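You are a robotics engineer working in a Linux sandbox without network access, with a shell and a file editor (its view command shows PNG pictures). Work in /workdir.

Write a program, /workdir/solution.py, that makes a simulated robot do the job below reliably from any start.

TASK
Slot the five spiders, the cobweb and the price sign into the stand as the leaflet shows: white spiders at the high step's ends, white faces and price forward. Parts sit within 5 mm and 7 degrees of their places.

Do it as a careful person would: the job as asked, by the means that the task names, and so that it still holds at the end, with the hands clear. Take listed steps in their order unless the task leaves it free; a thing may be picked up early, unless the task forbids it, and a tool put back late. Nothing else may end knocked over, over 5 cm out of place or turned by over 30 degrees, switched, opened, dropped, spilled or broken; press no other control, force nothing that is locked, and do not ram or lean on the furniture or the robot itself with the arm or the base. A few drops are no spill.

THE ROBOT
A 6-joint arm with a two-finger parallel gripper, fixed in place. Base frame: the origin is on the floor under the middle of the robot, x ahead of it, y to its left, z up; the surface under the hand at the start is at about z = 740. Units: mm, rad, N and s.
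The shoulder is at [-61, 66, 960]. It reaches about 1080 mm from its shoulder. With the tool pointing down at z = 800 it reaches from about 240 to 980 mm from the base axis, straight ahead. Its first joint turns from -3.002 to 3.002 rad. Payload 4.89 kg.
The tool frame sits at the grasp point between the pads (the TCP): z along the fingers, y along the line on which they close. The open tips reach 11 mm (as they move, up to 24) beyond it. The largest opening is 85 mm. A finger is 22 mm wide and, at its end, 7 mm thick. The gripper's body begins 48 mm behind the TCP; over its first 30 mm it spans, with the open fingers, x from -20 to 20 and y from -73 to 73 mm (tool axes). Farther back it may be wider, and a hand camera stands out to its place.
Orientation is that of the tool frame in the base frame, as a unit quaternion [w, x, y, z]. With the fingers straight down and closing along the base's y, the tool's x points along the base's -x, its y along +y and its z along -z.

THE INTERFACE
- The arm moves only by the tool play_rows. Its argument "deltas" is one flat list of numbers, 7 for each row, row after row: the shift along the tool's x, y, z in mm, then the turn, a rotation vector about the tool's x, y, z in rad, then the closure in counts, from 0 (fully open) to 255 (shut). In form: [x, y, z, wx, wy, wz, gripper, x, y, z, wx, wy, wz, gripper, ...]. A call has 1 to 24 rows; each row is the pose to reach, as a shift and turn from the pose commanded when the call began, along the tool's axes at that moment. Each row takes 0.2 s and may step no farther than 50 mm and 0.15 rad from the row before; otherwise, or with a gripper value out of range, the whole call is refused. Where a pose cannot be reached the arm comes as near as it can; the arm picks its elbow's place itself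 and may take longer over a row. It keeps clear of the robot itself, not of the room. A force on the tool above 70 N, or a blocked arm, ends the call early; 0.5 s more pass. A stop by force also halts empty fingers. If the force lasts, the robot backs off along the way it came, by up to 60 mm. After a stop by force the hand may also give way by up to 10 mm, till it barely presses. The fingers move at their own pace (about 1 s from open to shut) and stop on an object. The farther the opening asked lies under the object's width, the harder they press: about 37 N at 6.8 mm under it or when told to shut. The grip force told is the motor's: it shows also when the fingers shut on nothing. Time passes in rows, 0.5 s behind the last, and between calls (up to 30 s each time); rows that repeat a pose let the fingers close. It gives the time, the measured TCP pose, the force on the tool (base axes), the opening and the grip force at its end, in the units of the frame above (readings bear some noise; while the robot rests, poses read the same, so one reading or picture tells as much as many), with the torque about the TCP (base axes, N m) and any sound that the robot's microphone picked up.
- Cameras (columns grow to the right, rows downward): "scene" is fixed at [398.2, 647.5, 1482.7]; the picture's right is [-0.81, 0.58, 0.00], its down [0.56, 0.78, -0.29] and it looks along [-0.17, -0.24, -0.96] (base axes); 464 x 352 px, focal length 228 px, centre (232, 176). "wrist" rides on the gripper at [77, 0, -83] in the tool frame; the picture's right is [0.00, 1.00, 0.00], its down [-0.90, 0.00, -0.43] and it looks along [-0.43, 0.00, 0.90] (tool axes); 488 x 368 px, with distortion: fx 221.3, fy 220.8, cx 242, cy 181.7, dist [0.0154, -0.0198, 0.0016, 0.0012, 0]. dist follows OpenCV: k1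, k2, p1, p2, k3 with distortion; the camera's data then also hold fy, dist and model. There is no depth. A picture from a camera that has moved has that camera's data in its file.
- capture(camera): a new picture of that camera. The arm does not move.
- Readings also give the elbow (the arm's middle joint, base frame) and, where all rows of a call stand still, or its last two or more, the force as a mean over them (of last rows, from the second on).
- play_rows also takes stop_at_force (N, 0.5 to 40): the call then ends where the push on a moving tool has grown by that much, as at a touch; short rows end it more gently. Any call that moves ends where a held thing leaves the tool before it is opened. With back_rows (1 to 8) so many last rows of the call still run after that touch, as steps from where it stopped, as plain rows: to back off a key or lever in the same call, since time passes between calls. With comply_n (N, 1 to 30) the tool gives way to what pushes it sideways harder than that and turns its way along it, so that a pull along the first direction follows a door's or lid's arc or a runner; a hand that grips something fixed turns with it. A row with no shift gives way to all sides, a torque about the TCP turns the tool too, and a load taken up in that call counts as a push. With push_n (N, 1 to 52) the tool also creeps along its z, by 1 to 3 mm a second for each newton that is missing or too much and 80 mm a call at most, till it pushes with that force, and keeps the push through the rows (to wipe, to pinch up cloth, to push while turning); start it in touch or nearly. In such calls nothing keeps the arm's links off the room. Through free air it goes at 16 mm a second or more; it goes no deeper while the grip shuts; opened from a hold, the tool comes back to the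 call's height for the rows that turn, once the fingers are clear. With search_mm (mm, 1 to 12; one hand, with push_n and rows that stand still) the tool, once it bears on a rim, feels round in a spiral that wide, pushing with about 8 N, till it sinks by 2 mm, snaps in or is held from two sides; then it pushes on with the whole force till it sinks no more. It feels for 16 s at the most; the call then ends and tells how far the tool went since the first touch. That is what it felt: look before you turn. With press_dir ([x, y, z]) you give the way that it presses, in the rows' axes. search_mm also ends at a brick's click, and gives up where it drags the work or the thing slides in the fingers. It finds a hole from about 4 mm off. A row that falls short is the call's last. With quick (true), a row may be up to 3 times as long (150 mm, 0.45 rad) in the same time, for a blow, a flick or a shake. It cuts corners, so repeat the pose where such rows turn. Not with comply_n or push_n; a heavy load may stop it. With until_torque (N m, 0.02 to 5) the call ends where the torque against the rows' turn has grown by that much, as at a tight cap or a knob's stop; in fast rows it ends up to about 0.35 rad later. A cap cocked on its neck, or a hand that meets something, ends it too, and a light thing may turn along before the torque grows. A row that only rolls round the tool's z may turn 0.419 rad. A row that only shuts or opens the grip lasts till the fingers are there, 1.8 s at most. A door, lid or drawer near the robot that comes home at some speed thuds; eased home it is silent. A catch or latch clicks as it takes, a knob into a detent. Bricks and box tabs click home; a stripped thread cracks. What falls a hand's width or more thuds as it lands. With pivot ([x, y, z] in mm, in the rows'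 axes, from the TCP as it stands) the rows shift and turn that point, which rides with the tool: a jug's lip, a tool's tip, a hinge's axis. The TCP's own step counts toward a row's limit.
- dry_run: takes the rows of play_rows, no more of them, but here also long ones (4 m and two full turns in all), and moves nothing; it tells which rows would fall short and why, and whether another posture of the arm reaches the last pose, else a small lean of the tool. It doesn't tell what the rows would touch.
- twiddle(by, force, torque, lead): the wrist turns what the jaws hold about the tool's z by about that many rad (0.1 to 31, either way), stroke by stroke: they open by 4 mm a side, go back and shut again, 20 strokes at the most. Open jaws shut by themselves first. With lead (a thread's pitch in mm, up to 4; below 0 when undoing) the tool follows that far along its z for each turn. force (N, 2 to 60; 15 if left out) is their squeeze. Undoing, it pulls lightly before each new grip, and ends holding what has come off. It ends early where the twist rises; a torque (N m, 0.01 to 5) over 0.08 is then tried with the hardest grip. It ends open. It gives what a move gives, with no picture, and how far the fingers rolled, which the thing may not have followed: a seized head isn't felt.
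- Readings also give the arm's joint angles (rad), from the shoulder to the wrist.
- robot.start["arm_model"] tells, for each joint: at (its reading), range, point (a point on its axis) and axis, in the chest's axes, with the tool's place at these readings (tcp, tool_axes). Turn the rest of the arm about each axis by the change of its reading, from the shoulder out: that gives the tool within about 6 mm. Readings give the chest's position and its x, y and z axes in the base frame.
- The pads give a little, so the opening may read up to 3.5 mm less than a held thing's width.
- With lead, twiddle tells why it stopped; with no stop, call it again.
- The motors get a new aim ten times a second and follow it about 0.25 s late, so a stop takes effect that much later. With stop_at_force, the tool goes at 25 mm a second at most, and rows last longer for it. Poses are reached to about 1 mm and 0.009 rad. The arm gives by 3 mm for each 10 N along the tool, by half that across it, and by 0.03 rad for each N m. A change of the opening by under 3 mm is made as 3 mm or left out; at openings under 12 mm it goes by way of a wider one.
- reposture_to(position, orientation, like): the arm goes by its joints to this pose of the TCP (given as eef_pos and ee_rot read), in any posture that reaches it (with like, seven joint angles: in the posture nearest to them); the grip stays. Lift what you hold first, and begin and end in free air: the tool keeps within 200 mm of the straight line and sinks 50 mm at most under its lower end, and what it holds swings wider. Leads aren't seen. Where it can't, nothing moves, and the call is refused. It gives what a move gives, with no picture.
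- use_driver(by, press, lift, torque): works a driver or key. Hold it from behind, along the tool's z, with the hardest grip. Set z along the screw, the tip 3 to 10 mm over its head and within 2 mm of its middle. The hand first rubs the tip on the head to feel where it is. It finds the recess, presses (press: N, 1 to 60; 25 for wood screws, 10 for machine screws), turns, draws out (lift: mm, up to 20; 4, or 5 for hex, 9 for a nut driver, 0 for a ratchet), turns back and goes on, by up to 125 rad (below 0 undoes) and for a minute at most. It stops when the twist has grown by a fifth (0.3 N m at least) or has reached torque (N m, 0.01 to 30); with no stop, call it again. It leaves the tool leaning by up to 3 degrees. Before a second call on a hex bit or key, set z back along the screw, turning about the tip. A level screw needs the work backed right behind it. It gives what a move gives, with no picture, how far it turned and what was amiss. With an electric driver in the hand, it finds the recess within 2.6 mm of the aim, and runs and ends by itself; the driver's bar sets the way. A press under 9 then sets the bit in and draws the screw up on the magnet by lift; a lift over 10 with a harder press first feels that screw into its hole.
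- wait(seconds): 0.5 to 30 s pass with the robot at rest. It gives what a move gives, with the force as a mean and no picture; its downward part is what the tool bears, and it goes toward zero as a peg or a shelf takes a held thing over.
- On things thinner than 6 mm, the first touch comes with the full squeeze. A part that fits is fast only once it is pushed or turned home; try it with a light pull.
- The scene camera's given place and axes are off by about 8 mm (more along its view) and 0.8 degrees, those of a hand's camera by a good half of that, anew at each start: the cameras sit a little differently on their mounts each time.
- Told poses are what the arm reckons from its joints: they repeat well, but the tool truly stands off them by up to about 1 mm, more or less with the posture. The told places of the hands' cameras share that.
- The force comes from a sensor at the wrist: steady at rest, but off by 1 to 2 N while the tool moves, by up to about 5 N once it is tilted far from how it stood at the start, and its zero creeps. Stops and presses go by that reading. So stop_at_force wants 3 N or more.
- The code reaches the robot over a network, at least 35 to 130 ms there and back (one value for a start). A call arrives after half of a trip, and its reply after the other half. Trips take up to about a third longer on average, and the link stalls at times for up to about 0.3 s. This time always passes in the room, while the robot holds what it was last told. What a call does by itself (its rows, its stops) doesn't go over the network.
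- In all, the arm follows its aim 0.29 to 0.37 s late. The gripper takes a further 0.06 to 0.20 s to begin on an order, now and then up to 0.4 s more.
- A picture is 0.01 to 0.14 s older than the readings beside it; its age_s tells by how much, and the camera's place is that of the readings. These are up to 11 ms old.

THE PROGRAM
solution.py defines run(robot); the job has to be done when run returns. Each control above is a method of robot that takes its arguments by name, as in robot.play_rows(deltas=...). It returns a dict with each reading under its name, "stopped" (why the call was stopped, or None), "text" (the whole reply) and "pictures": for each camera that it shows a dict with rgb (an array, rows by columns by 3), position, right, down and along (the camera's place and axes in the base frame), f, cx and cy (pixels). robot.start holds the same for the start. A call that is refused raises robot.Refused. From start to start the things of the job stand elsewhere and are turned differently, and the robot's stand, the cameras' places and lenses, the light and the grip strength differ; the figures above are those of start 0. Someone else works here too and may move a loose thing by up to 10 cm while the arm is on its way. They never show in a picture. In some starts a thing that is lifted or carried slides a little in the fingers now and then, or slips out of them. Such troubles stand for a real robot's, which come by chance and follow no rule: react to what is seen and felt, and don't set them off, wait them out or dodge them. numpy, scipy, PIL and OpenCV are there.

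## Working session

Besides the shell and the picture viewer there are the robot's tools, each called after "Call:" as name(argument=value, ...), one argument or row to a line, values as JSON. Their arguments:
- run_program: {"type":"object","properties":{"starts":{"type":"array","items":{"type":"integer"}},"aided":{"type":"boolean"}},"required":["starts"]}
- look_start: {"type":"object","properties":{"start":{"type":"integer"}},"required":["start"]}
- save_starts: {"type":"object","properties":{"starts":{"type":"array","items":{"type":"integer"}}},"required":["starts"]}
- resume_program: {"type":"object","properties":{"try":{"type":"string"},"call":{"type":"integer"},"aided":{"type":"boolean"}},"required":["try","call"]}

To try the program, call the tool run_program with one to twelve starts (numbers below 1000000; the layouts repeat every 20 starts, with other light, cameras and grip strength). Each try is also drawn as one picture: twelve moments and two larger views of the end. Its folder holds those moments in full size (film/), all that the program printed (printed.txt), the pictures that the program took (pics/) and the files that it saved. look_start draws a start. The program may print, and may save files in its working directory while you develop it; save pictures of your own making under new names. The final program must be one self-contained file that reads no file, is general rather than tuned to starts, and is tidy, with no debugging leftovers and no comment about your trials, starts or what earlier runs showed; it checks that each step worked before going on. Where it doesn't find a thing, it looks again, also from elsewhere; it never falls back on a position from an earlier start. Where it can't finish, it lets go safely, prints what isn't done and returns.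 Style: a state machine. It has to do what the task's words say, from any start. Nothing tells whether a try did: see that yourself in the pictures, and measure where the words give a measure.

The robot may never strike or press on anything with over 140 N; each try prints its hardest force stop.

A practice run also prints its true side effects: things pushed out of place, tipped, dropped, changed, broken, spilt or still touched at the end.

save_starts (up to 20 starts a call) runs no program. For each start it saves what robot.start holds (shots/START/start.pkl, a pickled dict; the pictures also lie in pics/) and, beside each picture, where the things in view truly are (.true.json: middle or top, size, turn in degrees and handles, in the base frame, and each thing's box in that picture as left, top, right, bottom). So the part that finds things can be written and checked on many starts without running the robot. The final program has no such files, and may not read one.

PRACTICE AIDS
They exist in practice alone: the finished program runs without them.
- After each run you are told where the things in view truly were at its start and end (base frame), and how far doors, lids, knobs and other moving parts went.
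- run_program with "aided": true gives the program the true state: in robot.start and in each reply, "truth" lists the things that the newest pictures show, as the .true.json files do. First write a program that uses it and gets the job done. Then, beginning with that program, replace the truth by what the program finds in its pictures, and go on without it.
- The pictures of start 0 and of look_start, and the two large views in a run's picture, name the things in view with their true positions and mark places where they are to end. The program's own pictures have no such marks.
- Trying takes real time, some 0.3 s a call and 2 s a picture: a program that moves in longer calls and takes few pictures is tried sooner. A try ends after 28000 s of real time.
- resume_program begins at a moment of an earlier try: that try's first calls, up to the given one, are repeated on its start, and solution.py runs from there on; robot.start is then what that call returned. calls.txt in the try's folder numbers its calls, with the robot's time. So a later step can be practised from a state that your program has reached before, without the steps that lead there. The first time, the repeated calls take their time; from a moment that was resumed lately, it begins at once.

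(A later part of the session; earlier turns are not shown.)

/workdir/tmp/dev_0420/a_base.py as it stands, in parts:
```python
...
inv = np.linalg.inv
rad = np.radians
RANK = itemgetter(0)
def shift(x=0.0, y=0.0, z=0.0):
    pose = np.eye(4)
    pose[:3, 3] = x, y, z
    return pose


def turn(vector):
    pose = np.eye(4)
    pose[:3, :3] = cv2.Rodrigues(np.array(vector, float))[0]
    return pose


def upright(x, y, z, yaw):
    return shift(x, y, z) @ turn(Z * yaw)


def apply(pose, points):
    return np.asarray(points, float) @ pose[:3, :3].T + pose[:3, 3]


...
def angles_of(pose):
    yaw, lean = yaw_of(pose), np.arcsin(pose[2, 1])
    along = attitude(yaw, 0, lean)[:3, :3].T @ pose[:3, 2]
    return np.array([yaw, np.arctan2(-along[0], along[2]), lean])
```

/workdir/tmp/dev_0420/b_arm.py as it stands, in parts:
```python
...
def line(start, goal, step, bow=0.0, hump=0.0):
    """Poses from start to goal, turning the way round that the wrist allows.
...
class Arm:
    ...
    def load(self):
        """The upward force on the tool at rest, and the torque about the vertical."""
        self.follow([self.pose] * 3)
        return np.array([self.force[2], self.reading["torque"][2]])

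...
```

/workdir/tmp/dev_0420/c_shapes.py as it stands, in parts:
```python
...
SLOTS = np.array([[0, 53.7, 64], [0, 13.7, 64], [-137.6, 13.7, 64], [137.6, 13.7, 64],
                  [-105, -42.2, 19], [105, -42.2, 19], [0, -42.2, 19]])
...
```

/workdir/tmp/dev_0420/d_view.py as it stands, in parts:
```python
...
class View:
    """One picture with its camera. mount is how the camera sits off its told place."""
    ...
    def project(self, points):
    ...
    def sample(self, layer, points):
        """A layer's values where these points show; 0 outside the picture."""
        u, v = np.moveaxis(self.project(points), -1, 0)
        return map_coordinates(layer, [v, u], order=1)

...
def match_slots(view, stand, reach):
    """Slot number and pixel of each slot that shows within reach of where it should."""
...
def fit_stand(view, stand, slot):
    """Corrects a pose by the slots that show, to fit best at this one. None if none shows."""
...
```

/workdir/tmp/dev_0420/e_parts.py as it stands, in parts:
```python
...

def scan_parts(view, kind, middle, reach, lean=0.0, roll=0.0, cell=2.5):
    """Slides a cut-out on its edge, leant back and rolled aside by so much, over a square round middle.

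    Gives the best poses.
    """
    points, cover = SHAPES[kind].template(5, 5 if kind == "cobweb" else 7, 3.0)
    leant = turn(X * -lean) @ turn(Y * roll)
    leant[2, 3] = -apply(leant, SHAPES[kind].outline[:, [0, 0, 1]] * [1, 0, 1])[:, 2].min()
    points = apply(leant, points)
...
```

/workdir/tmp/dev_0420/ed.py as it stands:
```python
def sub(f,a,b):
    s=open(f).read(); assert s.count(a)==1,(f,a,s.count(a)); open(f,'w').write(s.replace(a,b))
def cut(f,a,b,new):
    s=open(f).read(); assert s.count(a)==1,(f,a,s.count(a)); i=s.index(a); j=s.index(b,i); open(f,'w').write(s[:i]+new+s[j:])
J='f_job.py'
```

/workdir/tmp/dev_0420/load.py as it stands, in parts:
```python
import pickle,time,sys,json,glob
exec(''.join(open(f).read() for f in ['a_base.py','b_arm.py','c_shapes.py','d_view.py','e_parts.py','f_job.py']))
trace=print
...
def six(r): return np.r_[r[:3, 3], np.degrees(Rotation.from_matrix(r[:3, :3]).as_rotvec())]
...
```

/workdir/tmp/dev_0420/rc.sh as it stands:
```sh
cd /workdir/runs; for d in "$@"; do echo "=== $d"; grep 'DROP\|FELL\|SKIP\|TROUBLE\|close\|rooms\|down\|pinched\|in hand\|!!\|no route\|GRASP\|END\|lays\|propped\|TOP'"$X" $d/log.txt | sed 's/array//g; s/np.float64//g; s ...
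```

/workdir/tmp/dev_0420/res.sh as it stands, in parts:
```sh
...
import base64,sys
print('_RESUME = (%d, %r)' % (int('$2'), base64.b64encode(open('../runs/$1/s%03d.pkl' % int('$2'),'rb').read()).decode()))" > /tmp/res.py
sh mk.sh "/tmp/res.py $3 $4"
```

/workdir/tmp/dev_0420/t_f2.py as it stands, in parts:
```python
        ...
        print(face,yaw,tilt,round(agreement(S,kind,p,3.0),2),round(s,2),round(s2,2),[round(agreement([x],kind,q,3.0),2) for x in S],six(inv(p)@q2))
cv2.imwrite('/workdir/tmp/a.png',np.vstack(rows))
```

View /workdir/runs/045_start1004/film.png

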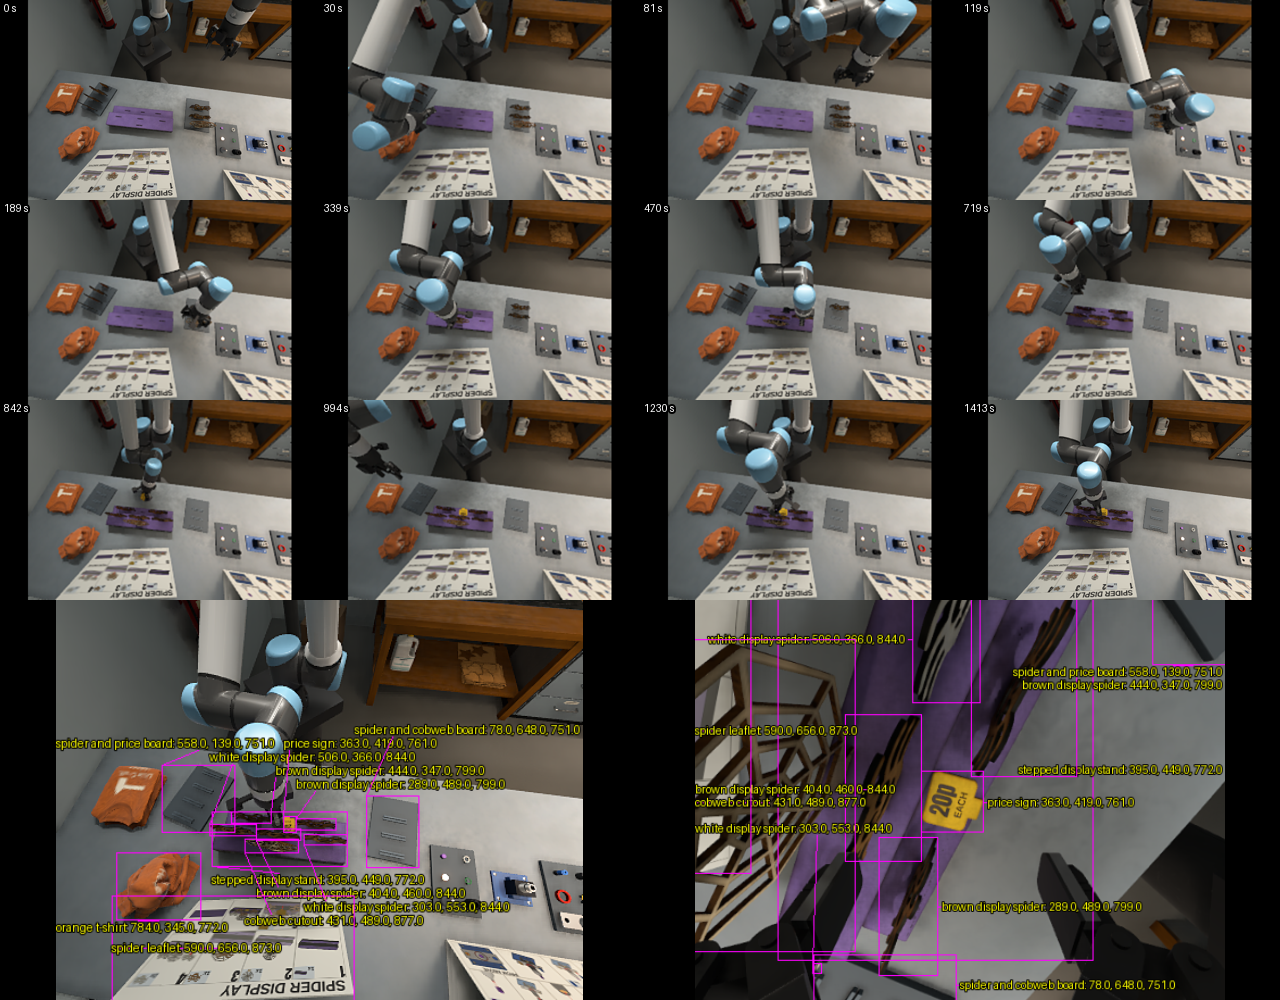

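```bash
cd /workdir/runs; sed -n '524,532p' 045_start1004/calls.txt | tr '\n' ';'; echo; sed -n '201,210p' 045_start1000/calls.txt | tr '\n' ';'; echo; for d in 0[34]*_start*; do grep -H 'DROP' $d/log.txt | grep 'stand_up\|lay_down\|pinch' | sed 's/.log.txt//; s/  */ /g'; done; echo; echo pinches: $(cat 03[4-9]*/log.txt 04*/log.txt | grep -c 'pinched [3-6]'); grep -v 'dry\|cand\|parts' 045_start1004/log.txt | sed 's/array//g; s/np.float64//g; s/  */ /g' | awk '/DROP price sign stand/{f=1} f' | grep 'rooms\|close\|FELL' | head -4
```

```text
524 918.7 s capture;525 920.3 s play_rows;526 921.0 s dry_run;527 921.5 s dry_run;528 922.1 s dry_run;529 926.6 s play_rows;530 930.9 s play_rows;531 935.2 s play_rows;532 935.6 s dry_run;
201 358.4 s capture;202 360.2 s play_rows;203 360.8 s dry_run;204 361.3 s dry_run;205 361.7 s dry_run;206 366.6 s play_rows;207 371.6 s play_rows;208 376.3 s play_rows;209 380.9 s play_rows;210 381.2 s dry_run;
034_start38:DROP brown spider lay_down 1063.5 moved [-274.53 279.27 251.2 ]
034_start39:DROP price sign stand_up 1306.9 moved [-186.63 241.77 116.45]
036_start34:DROP white spider stand_up 404.8 moved [ 40.19 6.4 113.86]
037_start40:DROP white spider stand_up 794.1 moved [-234.46 263.74 243.78]
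037_start51:DROP brown spider stand_up 588.6 moved [193.81 -67.17 141.98]
037_start51:DROP white spider stand_up 1193.3 moved [-34.25 -61.47 119.98]
037_start51:DROP white spider stand_up 1456.8 moved [-25.82 -50.88 122.83]
037_start51:DROP white spider stand_up 1618.1 moved [-34.17 -61.43 11.57]
037_start51:DROP white spider stand_up 1708.7 moved [-33.55 -61.82 38.25]
037_start51:DROP price sign stand_up 2665.1 moved [-293.3 218.19 134.44]
037_start53:DROP white spider stand_up 814.2 moved [ 1.11 5.89 67.82]
037_start53:DROP white spider stand_up 931.8 moved [-551.68 424.02 68.69]
037_start53:DROP brown spider pinch 1491.8 moved [ 7.84 6.98 13.03]
037_start53:DROP brown spider stand_up 1574.8 moved [-19.8 4.74 168.09]
038_start76:DROP brown spider pinch 481.7 moved [-14.4 -15.46 7.54]
038_start76:DROP brown spider stand_up 702.0 moved [ 15.21 -192.24 149.2 ]
038_start76:DROP brown spider lay_down 806.4 moved [ 101.7 -287.79 162.52]
038_start77:DROP brown spider stand_up 422.6 moved [ 196.51 -286.14 181.81]
039_start80:DROP brown spider lay_down 1042.4 moved [ 39.25 -29.9 73.39]
039_start80:DROP brown spider pinch 1345.5 moved [-175.49 210.23 1.85]
039_start82:DROP brown spider pinch 502.9 moved [ 8.01 12.02 16.29]
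039_start82:DROP brown spider stand_up 678.3 moved [ 52.35 -50. 156.34]
039_start82:DROP white spider stand_up 992.5 moved [ 3.67 -2.82 74.88]
039_start82:DROP white spider stand_up 1310.2 moved [-101.45 132.14 155.8 ]
039_start82:DROP white spider stand_up 1401.0 moved [-108.27 171.3 202.11]
039_start82:DROP white spider lay_down 1633.1 moved [ 0.03 173.86 268.68]
039_start82:DROP brown spider pinch 1879.7 moved [ 32.03 16.81 -16.95]
039_start82:DROP brown spider pinch 2235.7 moved [80.73 84.03 13.79]
039_start82:DROP brown spider lay_down 2332.7 moved [ -6.11 21.28 113.39]
039_start82:DROP brown spider pinch 2494.4 moved [-24.09 4.72 4.37]
039_start82:DROP brown spider stand_up 2615.2 moved [-120.59 -36.39 126.66]
039_start90:DROP brown spider pinch 293.8 moved [ 90.69 -179.68 -13.28]
039_start95:DROP brown spider pinch 1258.1 moved [ 98.71 28.86 -14.89]
039_start95:DROP brown spider pinch 1355.2 moved [ 24.11 -44.3 14.54]
039_start95:DROP brown spider pinch 1448.5 moved [121.14 3.01 11.34]
039_start95:DROP price sign pinch 1918.3 moved [ 100.74 -135.78 -14.09]
040_start100:DROP brown spider pinch 1565.8 moved [10.65 -0.45 8.89]
040_start100:DROP brown spider pinch 1660.4 moved [ 17.37 -18.34 11.48]
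040_start101:DROP white spider lay_down 1133.7 moved [-397.73 205.91 150.85]
040_start101:DROP brown spider pinch 1997.8 moved [21.74 11.75 -8.98]
040_start101:DROP brown spider pinch 2413.7 moved [80.69 33.56 7.62]
040_start101:DROP brown spider pinch 2521.6 moved [104.75 33.33 22.02]
040_start101:DROP brown spider pinch 2985.0 moved [105.53 -13.41 2.1 ]
040_start101:DROP price sign pinch 3705.4 moved [24.96 27.17 -3.19]
040_start102:DROP brown spider stand_up 848.9 moved [ 304.08 -134.12 110.72]
040_start102:DROP white spider lay_down 1949.5 moved [-366.08 89.97 1.39]
040_start102:DROP brown spider lay_down 2375.2 moved [-99.67 31.17 166.47]
040_start102:DROP brown spider stand_up 3038.5 moved [-154.44 198.63 7.47]
040_start102:DROP brown spider stand_up 3292.8 moved [-154.61 199.65 38.16]
040_start102:DROP brown spider stand_up 3383.7 moved [-154.85 199.55 36.96]
040_start103:DROP brown spider stand_up 1430.9 moved [ 64.7 -47.58 240.8 ]
040_start106:DROP white spider pinch 758.7 moved [ 4.78 7.53 14.03]
040_start106:DROP white spider lay_down 956.8 moved [ 69.1 -44.43 162.47]
040_start106:DROP white spider stand_up 1329.1 moved [ 496.46 -468.47 103.74]
040_start106:DROP white spider lay_down 1460.9 moved [ 328.37 -397.55 236.51]
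040_start106:DROP white spider lay_down 1573.2 moved [ 193.87 -389.82 179.88]
040_start106:DROP white spider pinch 1762.8 moved [ 98.7 -359.99 -5.6 ]
040_start106:DROP brown spider pinch 2143.4 moved [33.89 22.65 -9.66]
040_start106:DROP brown spider lay_down 2510.9 moved [ 2.31 28.82 54.86]
040_start106:DROP brown spider pinch 2595.2 moved [ 7.26 19.43 8.83]
041_start129:DROP white spider lay_down 408.1 moved [ 2.89 1.43 106.18]
041_start129:DROP price sign stand_up 1149.7 moved [-355.45 397.31 194.61]
041_start129:DROP price sign stand_up 1237.2 moved [129.91 122.01 12.49]
041_start129:DROP price sign stand_up 1336.9 moved [-344.46 376.41 193.41]
041_start129:DROP price sign stand_up 1645.2 moved [-450.41 498.63 121.4 ]
042_start120:DROP white spider lay_down 1004.8 moved [-65.32 -44.76 162.41]
042_start120:DROP white spider lay_down 1116.3 moved [-130.5 -47.8 186.37]
045_start1000:DROP white spider stand_up 380.9 moved [-555.26 425.31 37.06]
045_start1000:DROP white spider stand_up 519.1 moved [-547.08 433.84 128.58]
045_start1000:DROP white spider stand_up 1251.5 moved [-7.61 -9.26 62.06]
045_start1000:DROP white spider stand_up 2092.2 moved [ -4.23 -3.31 130.81]
045_start1004:DROP price sign stand_up 935.2 moved [-122.21 314.75 36.65]
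045_start1007:DROP brown spider lay_down 482.9 moved [-45.58 44.16 92.44]

pinches: 221
 FELL 0.91 (([362.33, 419.25, 759.53]), ([ 0.14, 89.98])) [] from [355.5 406.99 773.82]
 close 0.92 [ 0.17 -1.92 0.34 -1.06 -0.09 0.21] tilt [ 1.09 91.03] middle [362.61 419.46 760.93]
 rooms [0. 0. 0. 0. 0. 0. 0. 0. 0. 0. 0. 0. 0.]
 FELL 0.91 (([362.13, 418.98, 760.33]), ([ 0.4, 89.7])) [] from [365.05 423.25 760.85]
```

```bash
cd /workdir/runs; cat > /tmp/t.py <<'EOF'
import glob,re
tot={}
for d in sorted(glob.glob('03[4-9]_start*')+glob.glob('04*_start*')):
    L=open(d+'/log.txt').read().split('\n')
    ev=[];cur=None;inj=0
    pr=open(d+'/printed.txt').read()
    for i,l in enumerate(L):
        if l.startswith('> '):
            s=l.split()[1]
            if s in('stand_up','lay_down'): ev.append([s[0].upper(),0])
            if s=='carry': ev.append(['c',0])
            cur=s
        if l.startswith('DROP') and cur in('stand_up','lay_down','carry'): ev[-1][1]='D'
        m=re.match(r'  feel early (\S+)',l)
        if m and cur=='feel' and float(m[1])>1.5 and ev and ev[-1][0]=='c': ev[-1][1]=round(float(m[1]))
    drops=[l for l in pr.split('\n') if l.startswith('carry:') and ('inj' in l or 'slipped' in l)]
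    k=0;out=[]
    for s,v in ev:
        if s=='c' and v=='D':
            v='i' if k<len(drops) and 'inj' in drops[k] else 'D'; k+=1
        out.append(s+(str(v) if v else ''))
    if any(o not in('c','ci','S','L') for o in out): print(d[:3],d[9:],' '.join(o for o in out if o!='ci'))
EOF
python /tmp/t.py
```

```text
034 28 c c c7 c13 c c c
034 30 c c c3 c3 L L L L L L L L L L L L L L L L
034 35 c c L S c c c c c5
034 38 c3 c cD c c cD L S S L S S L S S LD L S c c4
034 39 c c S S S S S S S L S c c c c c SD
035 24 c c c c12 c c46 c
035 28 c cD c20 c12 c c6 c c4
035 34 c c7 c cD
035 35 c c c c c c5 c
035 38 c c cD c c9 c c7 c
036 34 SD S c c c5
037 40 L L c4 S SD S c c11
037 51 SD L S L SD S SD S SD SD S L S c c12 S S SD
037 53 L S S c7 SD SD c SD S L S
038 60 c5 c7 c c cD
038 67 c4 cD c14 c c c3 c c
038 76 c c30 c c cD cD L SD LD S c c4 c
038 77 c3 cD L SD S c c c c c
039 80 c cD c4 S c S S c LD L S c16 L
039 82 cD SD c3 SD S c SD SD LD S LD SD S S
039 84 c c6 c6 c c6
040 101 S c S S S S S S S LD L S c S c S c S L
040 102 S SD S L L L LD L LD L L SD S L SD SD S S
040 103 L c c S S S SD S L S c
040 106 cD cD c LD S S S S S SD LD LD S L S c LD cD c c13 c c c
041 127 L c c S c S c2 c c S
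041 129 c c3 LD L S c6 c3 c3 c SD SD SD L L SD S c
042 120 c3 c4 LD LD S c c c2
045 1000 c8 c4 cD SD S SD S S S SD S S SD S S S S S S
045 1001 c c3 c c9 c4 c10 c36
045 1004 cD c30 c c6 c cD c c cD L SD
045 1005 c30 c7 c c cD S c5 c10 c8
045 1007 c c40 c2 c4 cD LD S c c31
045 1009 cD c4 cD c c c c10 c c
```

```bash
cd /workdir/dev; cat > /tmp/t.py <<'EOF'
exec(open('load.py').read())
import re
res={}
for d in sorted(glob.glob('../runs/045_start*')+glob.glob('../runs/038_start*')):
    st=None
    for l in open(d+'/log.txt'):
        if l.startswith('> '): st=l.split()[1]
        m=re.match(r'  \[(v\d+)\]',l)
        if m and st in('feel','feel_again'):
            D=pickle.load(open(d+'/'+m[1]+'.pkl','rb'))
            if abs(angles_of(D['grip'])[1])>0.2: continue
            v=View(D['pic'],D['mount']); s=fit_stand(v,D['stand'],D['slot'])
            e=None if s is None else apply(inv(D['stand'])@s,SLOTS[D['slot']])-SLOTS[D['slot']]
            res.setdefault(D['slot'],[]).append((d[-9:],m[1],e,len(match_slots(v,D['stand'],6))))
for k,r in sorted(res.items()):
    E=np.array([e[:2] for _,_,e,_ in r if e is not None])
    print(k,len(r),len(E),'mean',E.mean(0),'std',E.std(0),[(a,b,e[:2].round(1).tolist(),n) for a,b,e,n in r if e is not None and np.hypot(*e[:2])>1.3])
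EOF
python /tmp/t.py | cut -c1-700; cd ../runs; echo None-bands in top grip:; for d in 045_start* 038_start* 041_start*; do grep 'feel early' $d/log.txt | grep None | grep -v 'tips \[ *-\?[34][0-9]\.' | sed "s/^/$d/; s/  */ /g" | cut -c1-100; done | head -30
```

```text
0 32 32 mean [ 0.19 -0.07] std [0.26 0.31] []
1 36 36 mean [-0.15  0.29] std [0.67 1.24] [('start1005', 'v022', [-1.9, 4.3], 2), ('start1005', 'v025', [-1.9, 4.3], 2), ('start1005', 'v028', [-1.9, 4.1], 2)]
2 23 23 mean [ 0.16 -0.19] std [0.4  0.25] []
3 23 23 mean [ 0.23 -0.02] std [0.33 0.31] []
4 42 22 mean [0.16 0.22] std [0.63 0.38] [('start1004', 'v050', [-1.3, 0.6], 1), ('start1009', 'v037', [1.7, -0.4], 1)]
5 43 23 mean [-0.38 -0.07] std [0.81 0.36] [('8_start76', 'v079', [-1.3, -0.6], 1), ('start1002', 'v038', [-1.6, -0.3], 1), ('start1004', 'v055', [-1.5, 0.1], 1), ('start1006', 'v038', [-2.5, -0.4], 1)]
6 41 25 mean [-0.11 -0.05] std [0.45 0.31] []
None-bands in top grip:
045_start1002 feel early 0.0 band None tips [-26.83 0. 55.99] 
045_start1003 feel early -0.1 band None tips [-0.53 0. 24.44] 
045_start1004 feel early 0.1 band None tips [-27.24 0. 56.38] 
045_start1006 feel early 0.08 band None tips [-27.09 0. 56.15] 
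045_start1009 feel early 4.41 band None tips [ -0.57 0. 102.4 ] 
045_start1009 feel early 10.4 band None tips [ 0.1 0. 34.2] 
045_start1009 feel early -0.17 band None tips [-27.5 0. 55.93] 
045_start1010 feel early 0.0 band None tips [ 0.5 0. 38.02] 
038_start61 feel early -0.2 band None tips [26.84 0. 55.54] T [-0.9 0.1 -0.4] yaw -0.2 tilt 90 h 99.
038_start65 feel early -0.1 band None tips [-26.05 0. 55.83] T [ 2.1 -0.2 0.8] yaw 0.4 tilt 90 h 99.
038_start67 feel early -0.21 band None tips [26.7 0. 55.5] T [-0.7 -0.1 -0.4] yaw -0.2 tilt 90 h 99.
038_start69 feel early -0.1 band None tips [-27.32 0. 56.25] T [ 0.5 -0.4 -0.3] yaw 0.2 tilt 90 h 99
038_start76 feel early 0.1 band None tips [-27.32 0. 55.94] T [ 1.7 -0.3 0.2] yaw 0.4 tilt 90 h 99.0
041_start127 feel early 0.01 band None tips [26.88 0. 55.57] T [-0.3 0.6 0.3] yaw -0.0 tilt 90 h 99.
041_start130 feel early 0.14 band None tips [-27.42 0. 55.81] T [-0.6 -0.7 1. ] yaw 0.1 tilt 90 h 99
```

```bash
cd /workdir/dev; cat > /tmp/e1.py <<'EOF'
from ed import *
sub('e_parts.py','''def scan_parts(''','''def fit_groove(view, mouth):
    """Corrects the pose of the mouth of empty rails by the dark groove between them, if that shows."""
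    xs, ys = np.arange(-70, 70.1, 2.0), np.arange(-32, 32.1, 0.25)
    grid = np.stack([*np.meshgrid(xs, ys, indexing="ij"), np.zeros((len(xs), len(ys)))], -1)
    layer, best = np.log(view.rgb.mean(2)), (0.12, mouth)
    for twist in rad(np.arange(-8, 8.1, 0.5)):
        pose = mouth @ turn(Z * twist)
        light = uniform_filter1d(view.sample(layer, apply(pose, grid)), 8, axis=1)
        dark = np.minimum(np.roll(light, 15, 1), np.roll(light, -15, 1)) - light
        groove = uniform_filter1d(np.clip(dark, -0.1, 0.6), 35, axis=0, mode="constant")[:, 16:-16]
        i, j = np.unravel_index(groove.argmax(), groove.shape)
        best = max(best, (groove[i, j], pose @ shift(xs[i], ys[j + 16])), key=RANK)
    trace('  groove', round(best[0], 2), six(inv(mouth) @ best[1]))  #D
    return best[1]


def scan_parts(''')
EOF
PYTHONPATH=. python /tmp/e1.py; cat > t_groove.py <<'EOF'
exec(open('load.py').read())
import re
out=[];n=0
def trace(*a): global last; last=a
for d in sorted(glob.glob('../runs/045_start*')+glob.glob('../runs/04[0-2]_start*')+glob.glob('../runs/039_start*')):
    L=open(d+'/log.txt').read().split('\n'); st=None; k=0
    for i,l in enumerate(L):
        if l.startswith('> '): st=l.split()
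        m=re.match(r'  \[(v\d+)\]',l)
        if m and st[1]=='stand_up' and 'in hand False' in L[i+1]:
            k+=1
            if k>(4 if '1000' in d else 2): continue
            D=pickle.load(open(d+'/'+m[1]+'.pkl','rb')); S=pickle.load(open(d+'/s%03d.pkl'%int(st[-1]),'rb'))[0]
            v=View(D['pic'],D['mount']); P=D['tool']@inv(D['grip'])
            g=P@shift(0,12,-30)
            mouth=min((r@upright(0,0,8,y) for r in S['rails'] for y in (0,np.pi)),key=lambda m:np.abs(m-g).sum())
            f=fit_groove(v,mouth)
            pk=[x for x in L[i+1:i+22] if x.startswith('  push') or x.startswith('  peck')]
            j=next((x for x in L[i+1:i+24] if x.startswith('  stood') or x.startswith('> ')),'')
            print(n,d[8:],m[1],round(np.degrees(angles_of(D['grip'])[1])),last[1],last[2][[0,1,5]].round(1),len(pk),j[:28]); n+=1
            xs,ys=np.meshgrid(np.arange(-60,60,0.4),np.arange(30,-30,-0.4))
            uv=v.project(apply(f,np.stack([xs,ys,0*xs],-1))).astype(np.float32)
            im=cv2.remap(np.clip(v.rgb*1.6-8,0,255).astype(np.uint8),uv[...,0],uv[...,1],cv2.INTER_CUBIC)[:,:,::-1].copy()
            for x in (20,280): cv2.line(im,(x-15,75),(x+15,75),(0,0,255),1)
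            cv2.putText(im,str(n-1),(3,14),0,0.5,(0,255,255),1); out.append(im)
while len(out)%6: out.append(0*out[0])
cv2.imwrite('/workdir/tmp/a.png',np.vstack([np.hstack(out[i:i+6]) for i in range(0,len(out),6)]))
EOF
python t_groove.py
```

```text
0 039_start80 v035 45 0.6 [-4.   1.   0.5] 7 > choose 2 t 494.1 call 270
1 039_start80 v048 45 0.42 [-4.   0.5 -0.5] 2 > choose 3 t 699.1 call 379
2 039_start82 v079 45 0.6 [ 2.   0.9 -1.5] 3 > choose 2 t 1123.1 call 513
3 039_start88 v035 45 0.6 [-4.1 -1.6 -2. ] 3 > choose 2 t 484.8 call 243
4 039_start88 v069 -60 0.52 [-4.  -8.2  0. ] 4 > choose 5 t 1017.5 call 521
5 039_start89 v041 30 0.59 [-4.  -3.3  0.5] 3 > choose 2 t 624.3 call 249
6 039_start95 v136 37 0.5 [-4.  -1.  -0.5] 5 > choose 6 t 2049.2 call 115
7 040_start100 v079 -60 0.54 [-4.2 -9.2 -1. ] 5 > choose 3 t 1191.3 call 525
8 040_start100 v219 37 0.6 [-4.  -0.2 -0.5] 3 > choose 6 t 3119.0 call 160
9 040_start101 v038 -59 0.6 [ -2.3 -10.9  -1.5] 2 > choose 1 t 560.3 call 239
10 040_start101 v054 45 0.59 [-4.  -1.3  0.5] 14 > stand_up 2 t 841.9 call 39
11 040_start102 v090 45 0.12 [0. 0. 0.] 0 > back_off 3 t 1370.6 call 6
12 040_start102 v228 -60 0.47 [-5.3 26.4 -1.5] 0 > back_off 5 t 3164.2 call 1
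13 040_start103 v143 37 0.6 [-3.9  2.4 -2. ] 3 > choose 6 t 2100.2 call 103
14 040_start104 v140 37 0.39 [-4.   2.  -0.5] 7 > choose 6 t 2114.2 call 985
15 040_start106 v075 37 0.6 [-4.  0.  0.] 14 > stand_up 2 t 1113.8 call 5
16 040_start106 v076 37 0.6 [-4.  -0.   0.5] 14 > stand_up 2 t 1171.1 call 5
17 041_start127 v046 45 0.6 [-4.  -1.3  0.5] 3   stood [-1.19 -1.45 -8.01 -
18 041_start129 v050 45 0.6 [-4.   1.  -0.5] 2   stood [-1.08 -0.72 -8.06 -
19 041_start129 v090 -60 0.12 [0. 0. 0.] 0 > note_drop 6 t 1237.2 call 
20 042_start120 v058 45 0.6 [-4.   1.1 -1.5] 3   stood [-0.44  2.32 -7.8   
21 045_start1000 v040 45 0.57 [-4.  -1.5 -0. ] 10 > stand_up 2 t 515.8 call 29
22 045_start1000 v048 45 0.6 [-4.1 -8.2 -1. ] 2   stood [-1.18  0.1  -8.19  
23 045_start1000 v060 45 0.6 [ -4.1 -13.5  -0.5] 2   stood [-1.01 -0.11 -9.69  
24 045_start1000 v072 45 0.6 [ -4.6 -22.4  -1.5] 2   stood [-1.77  0.17 -8.17  
```

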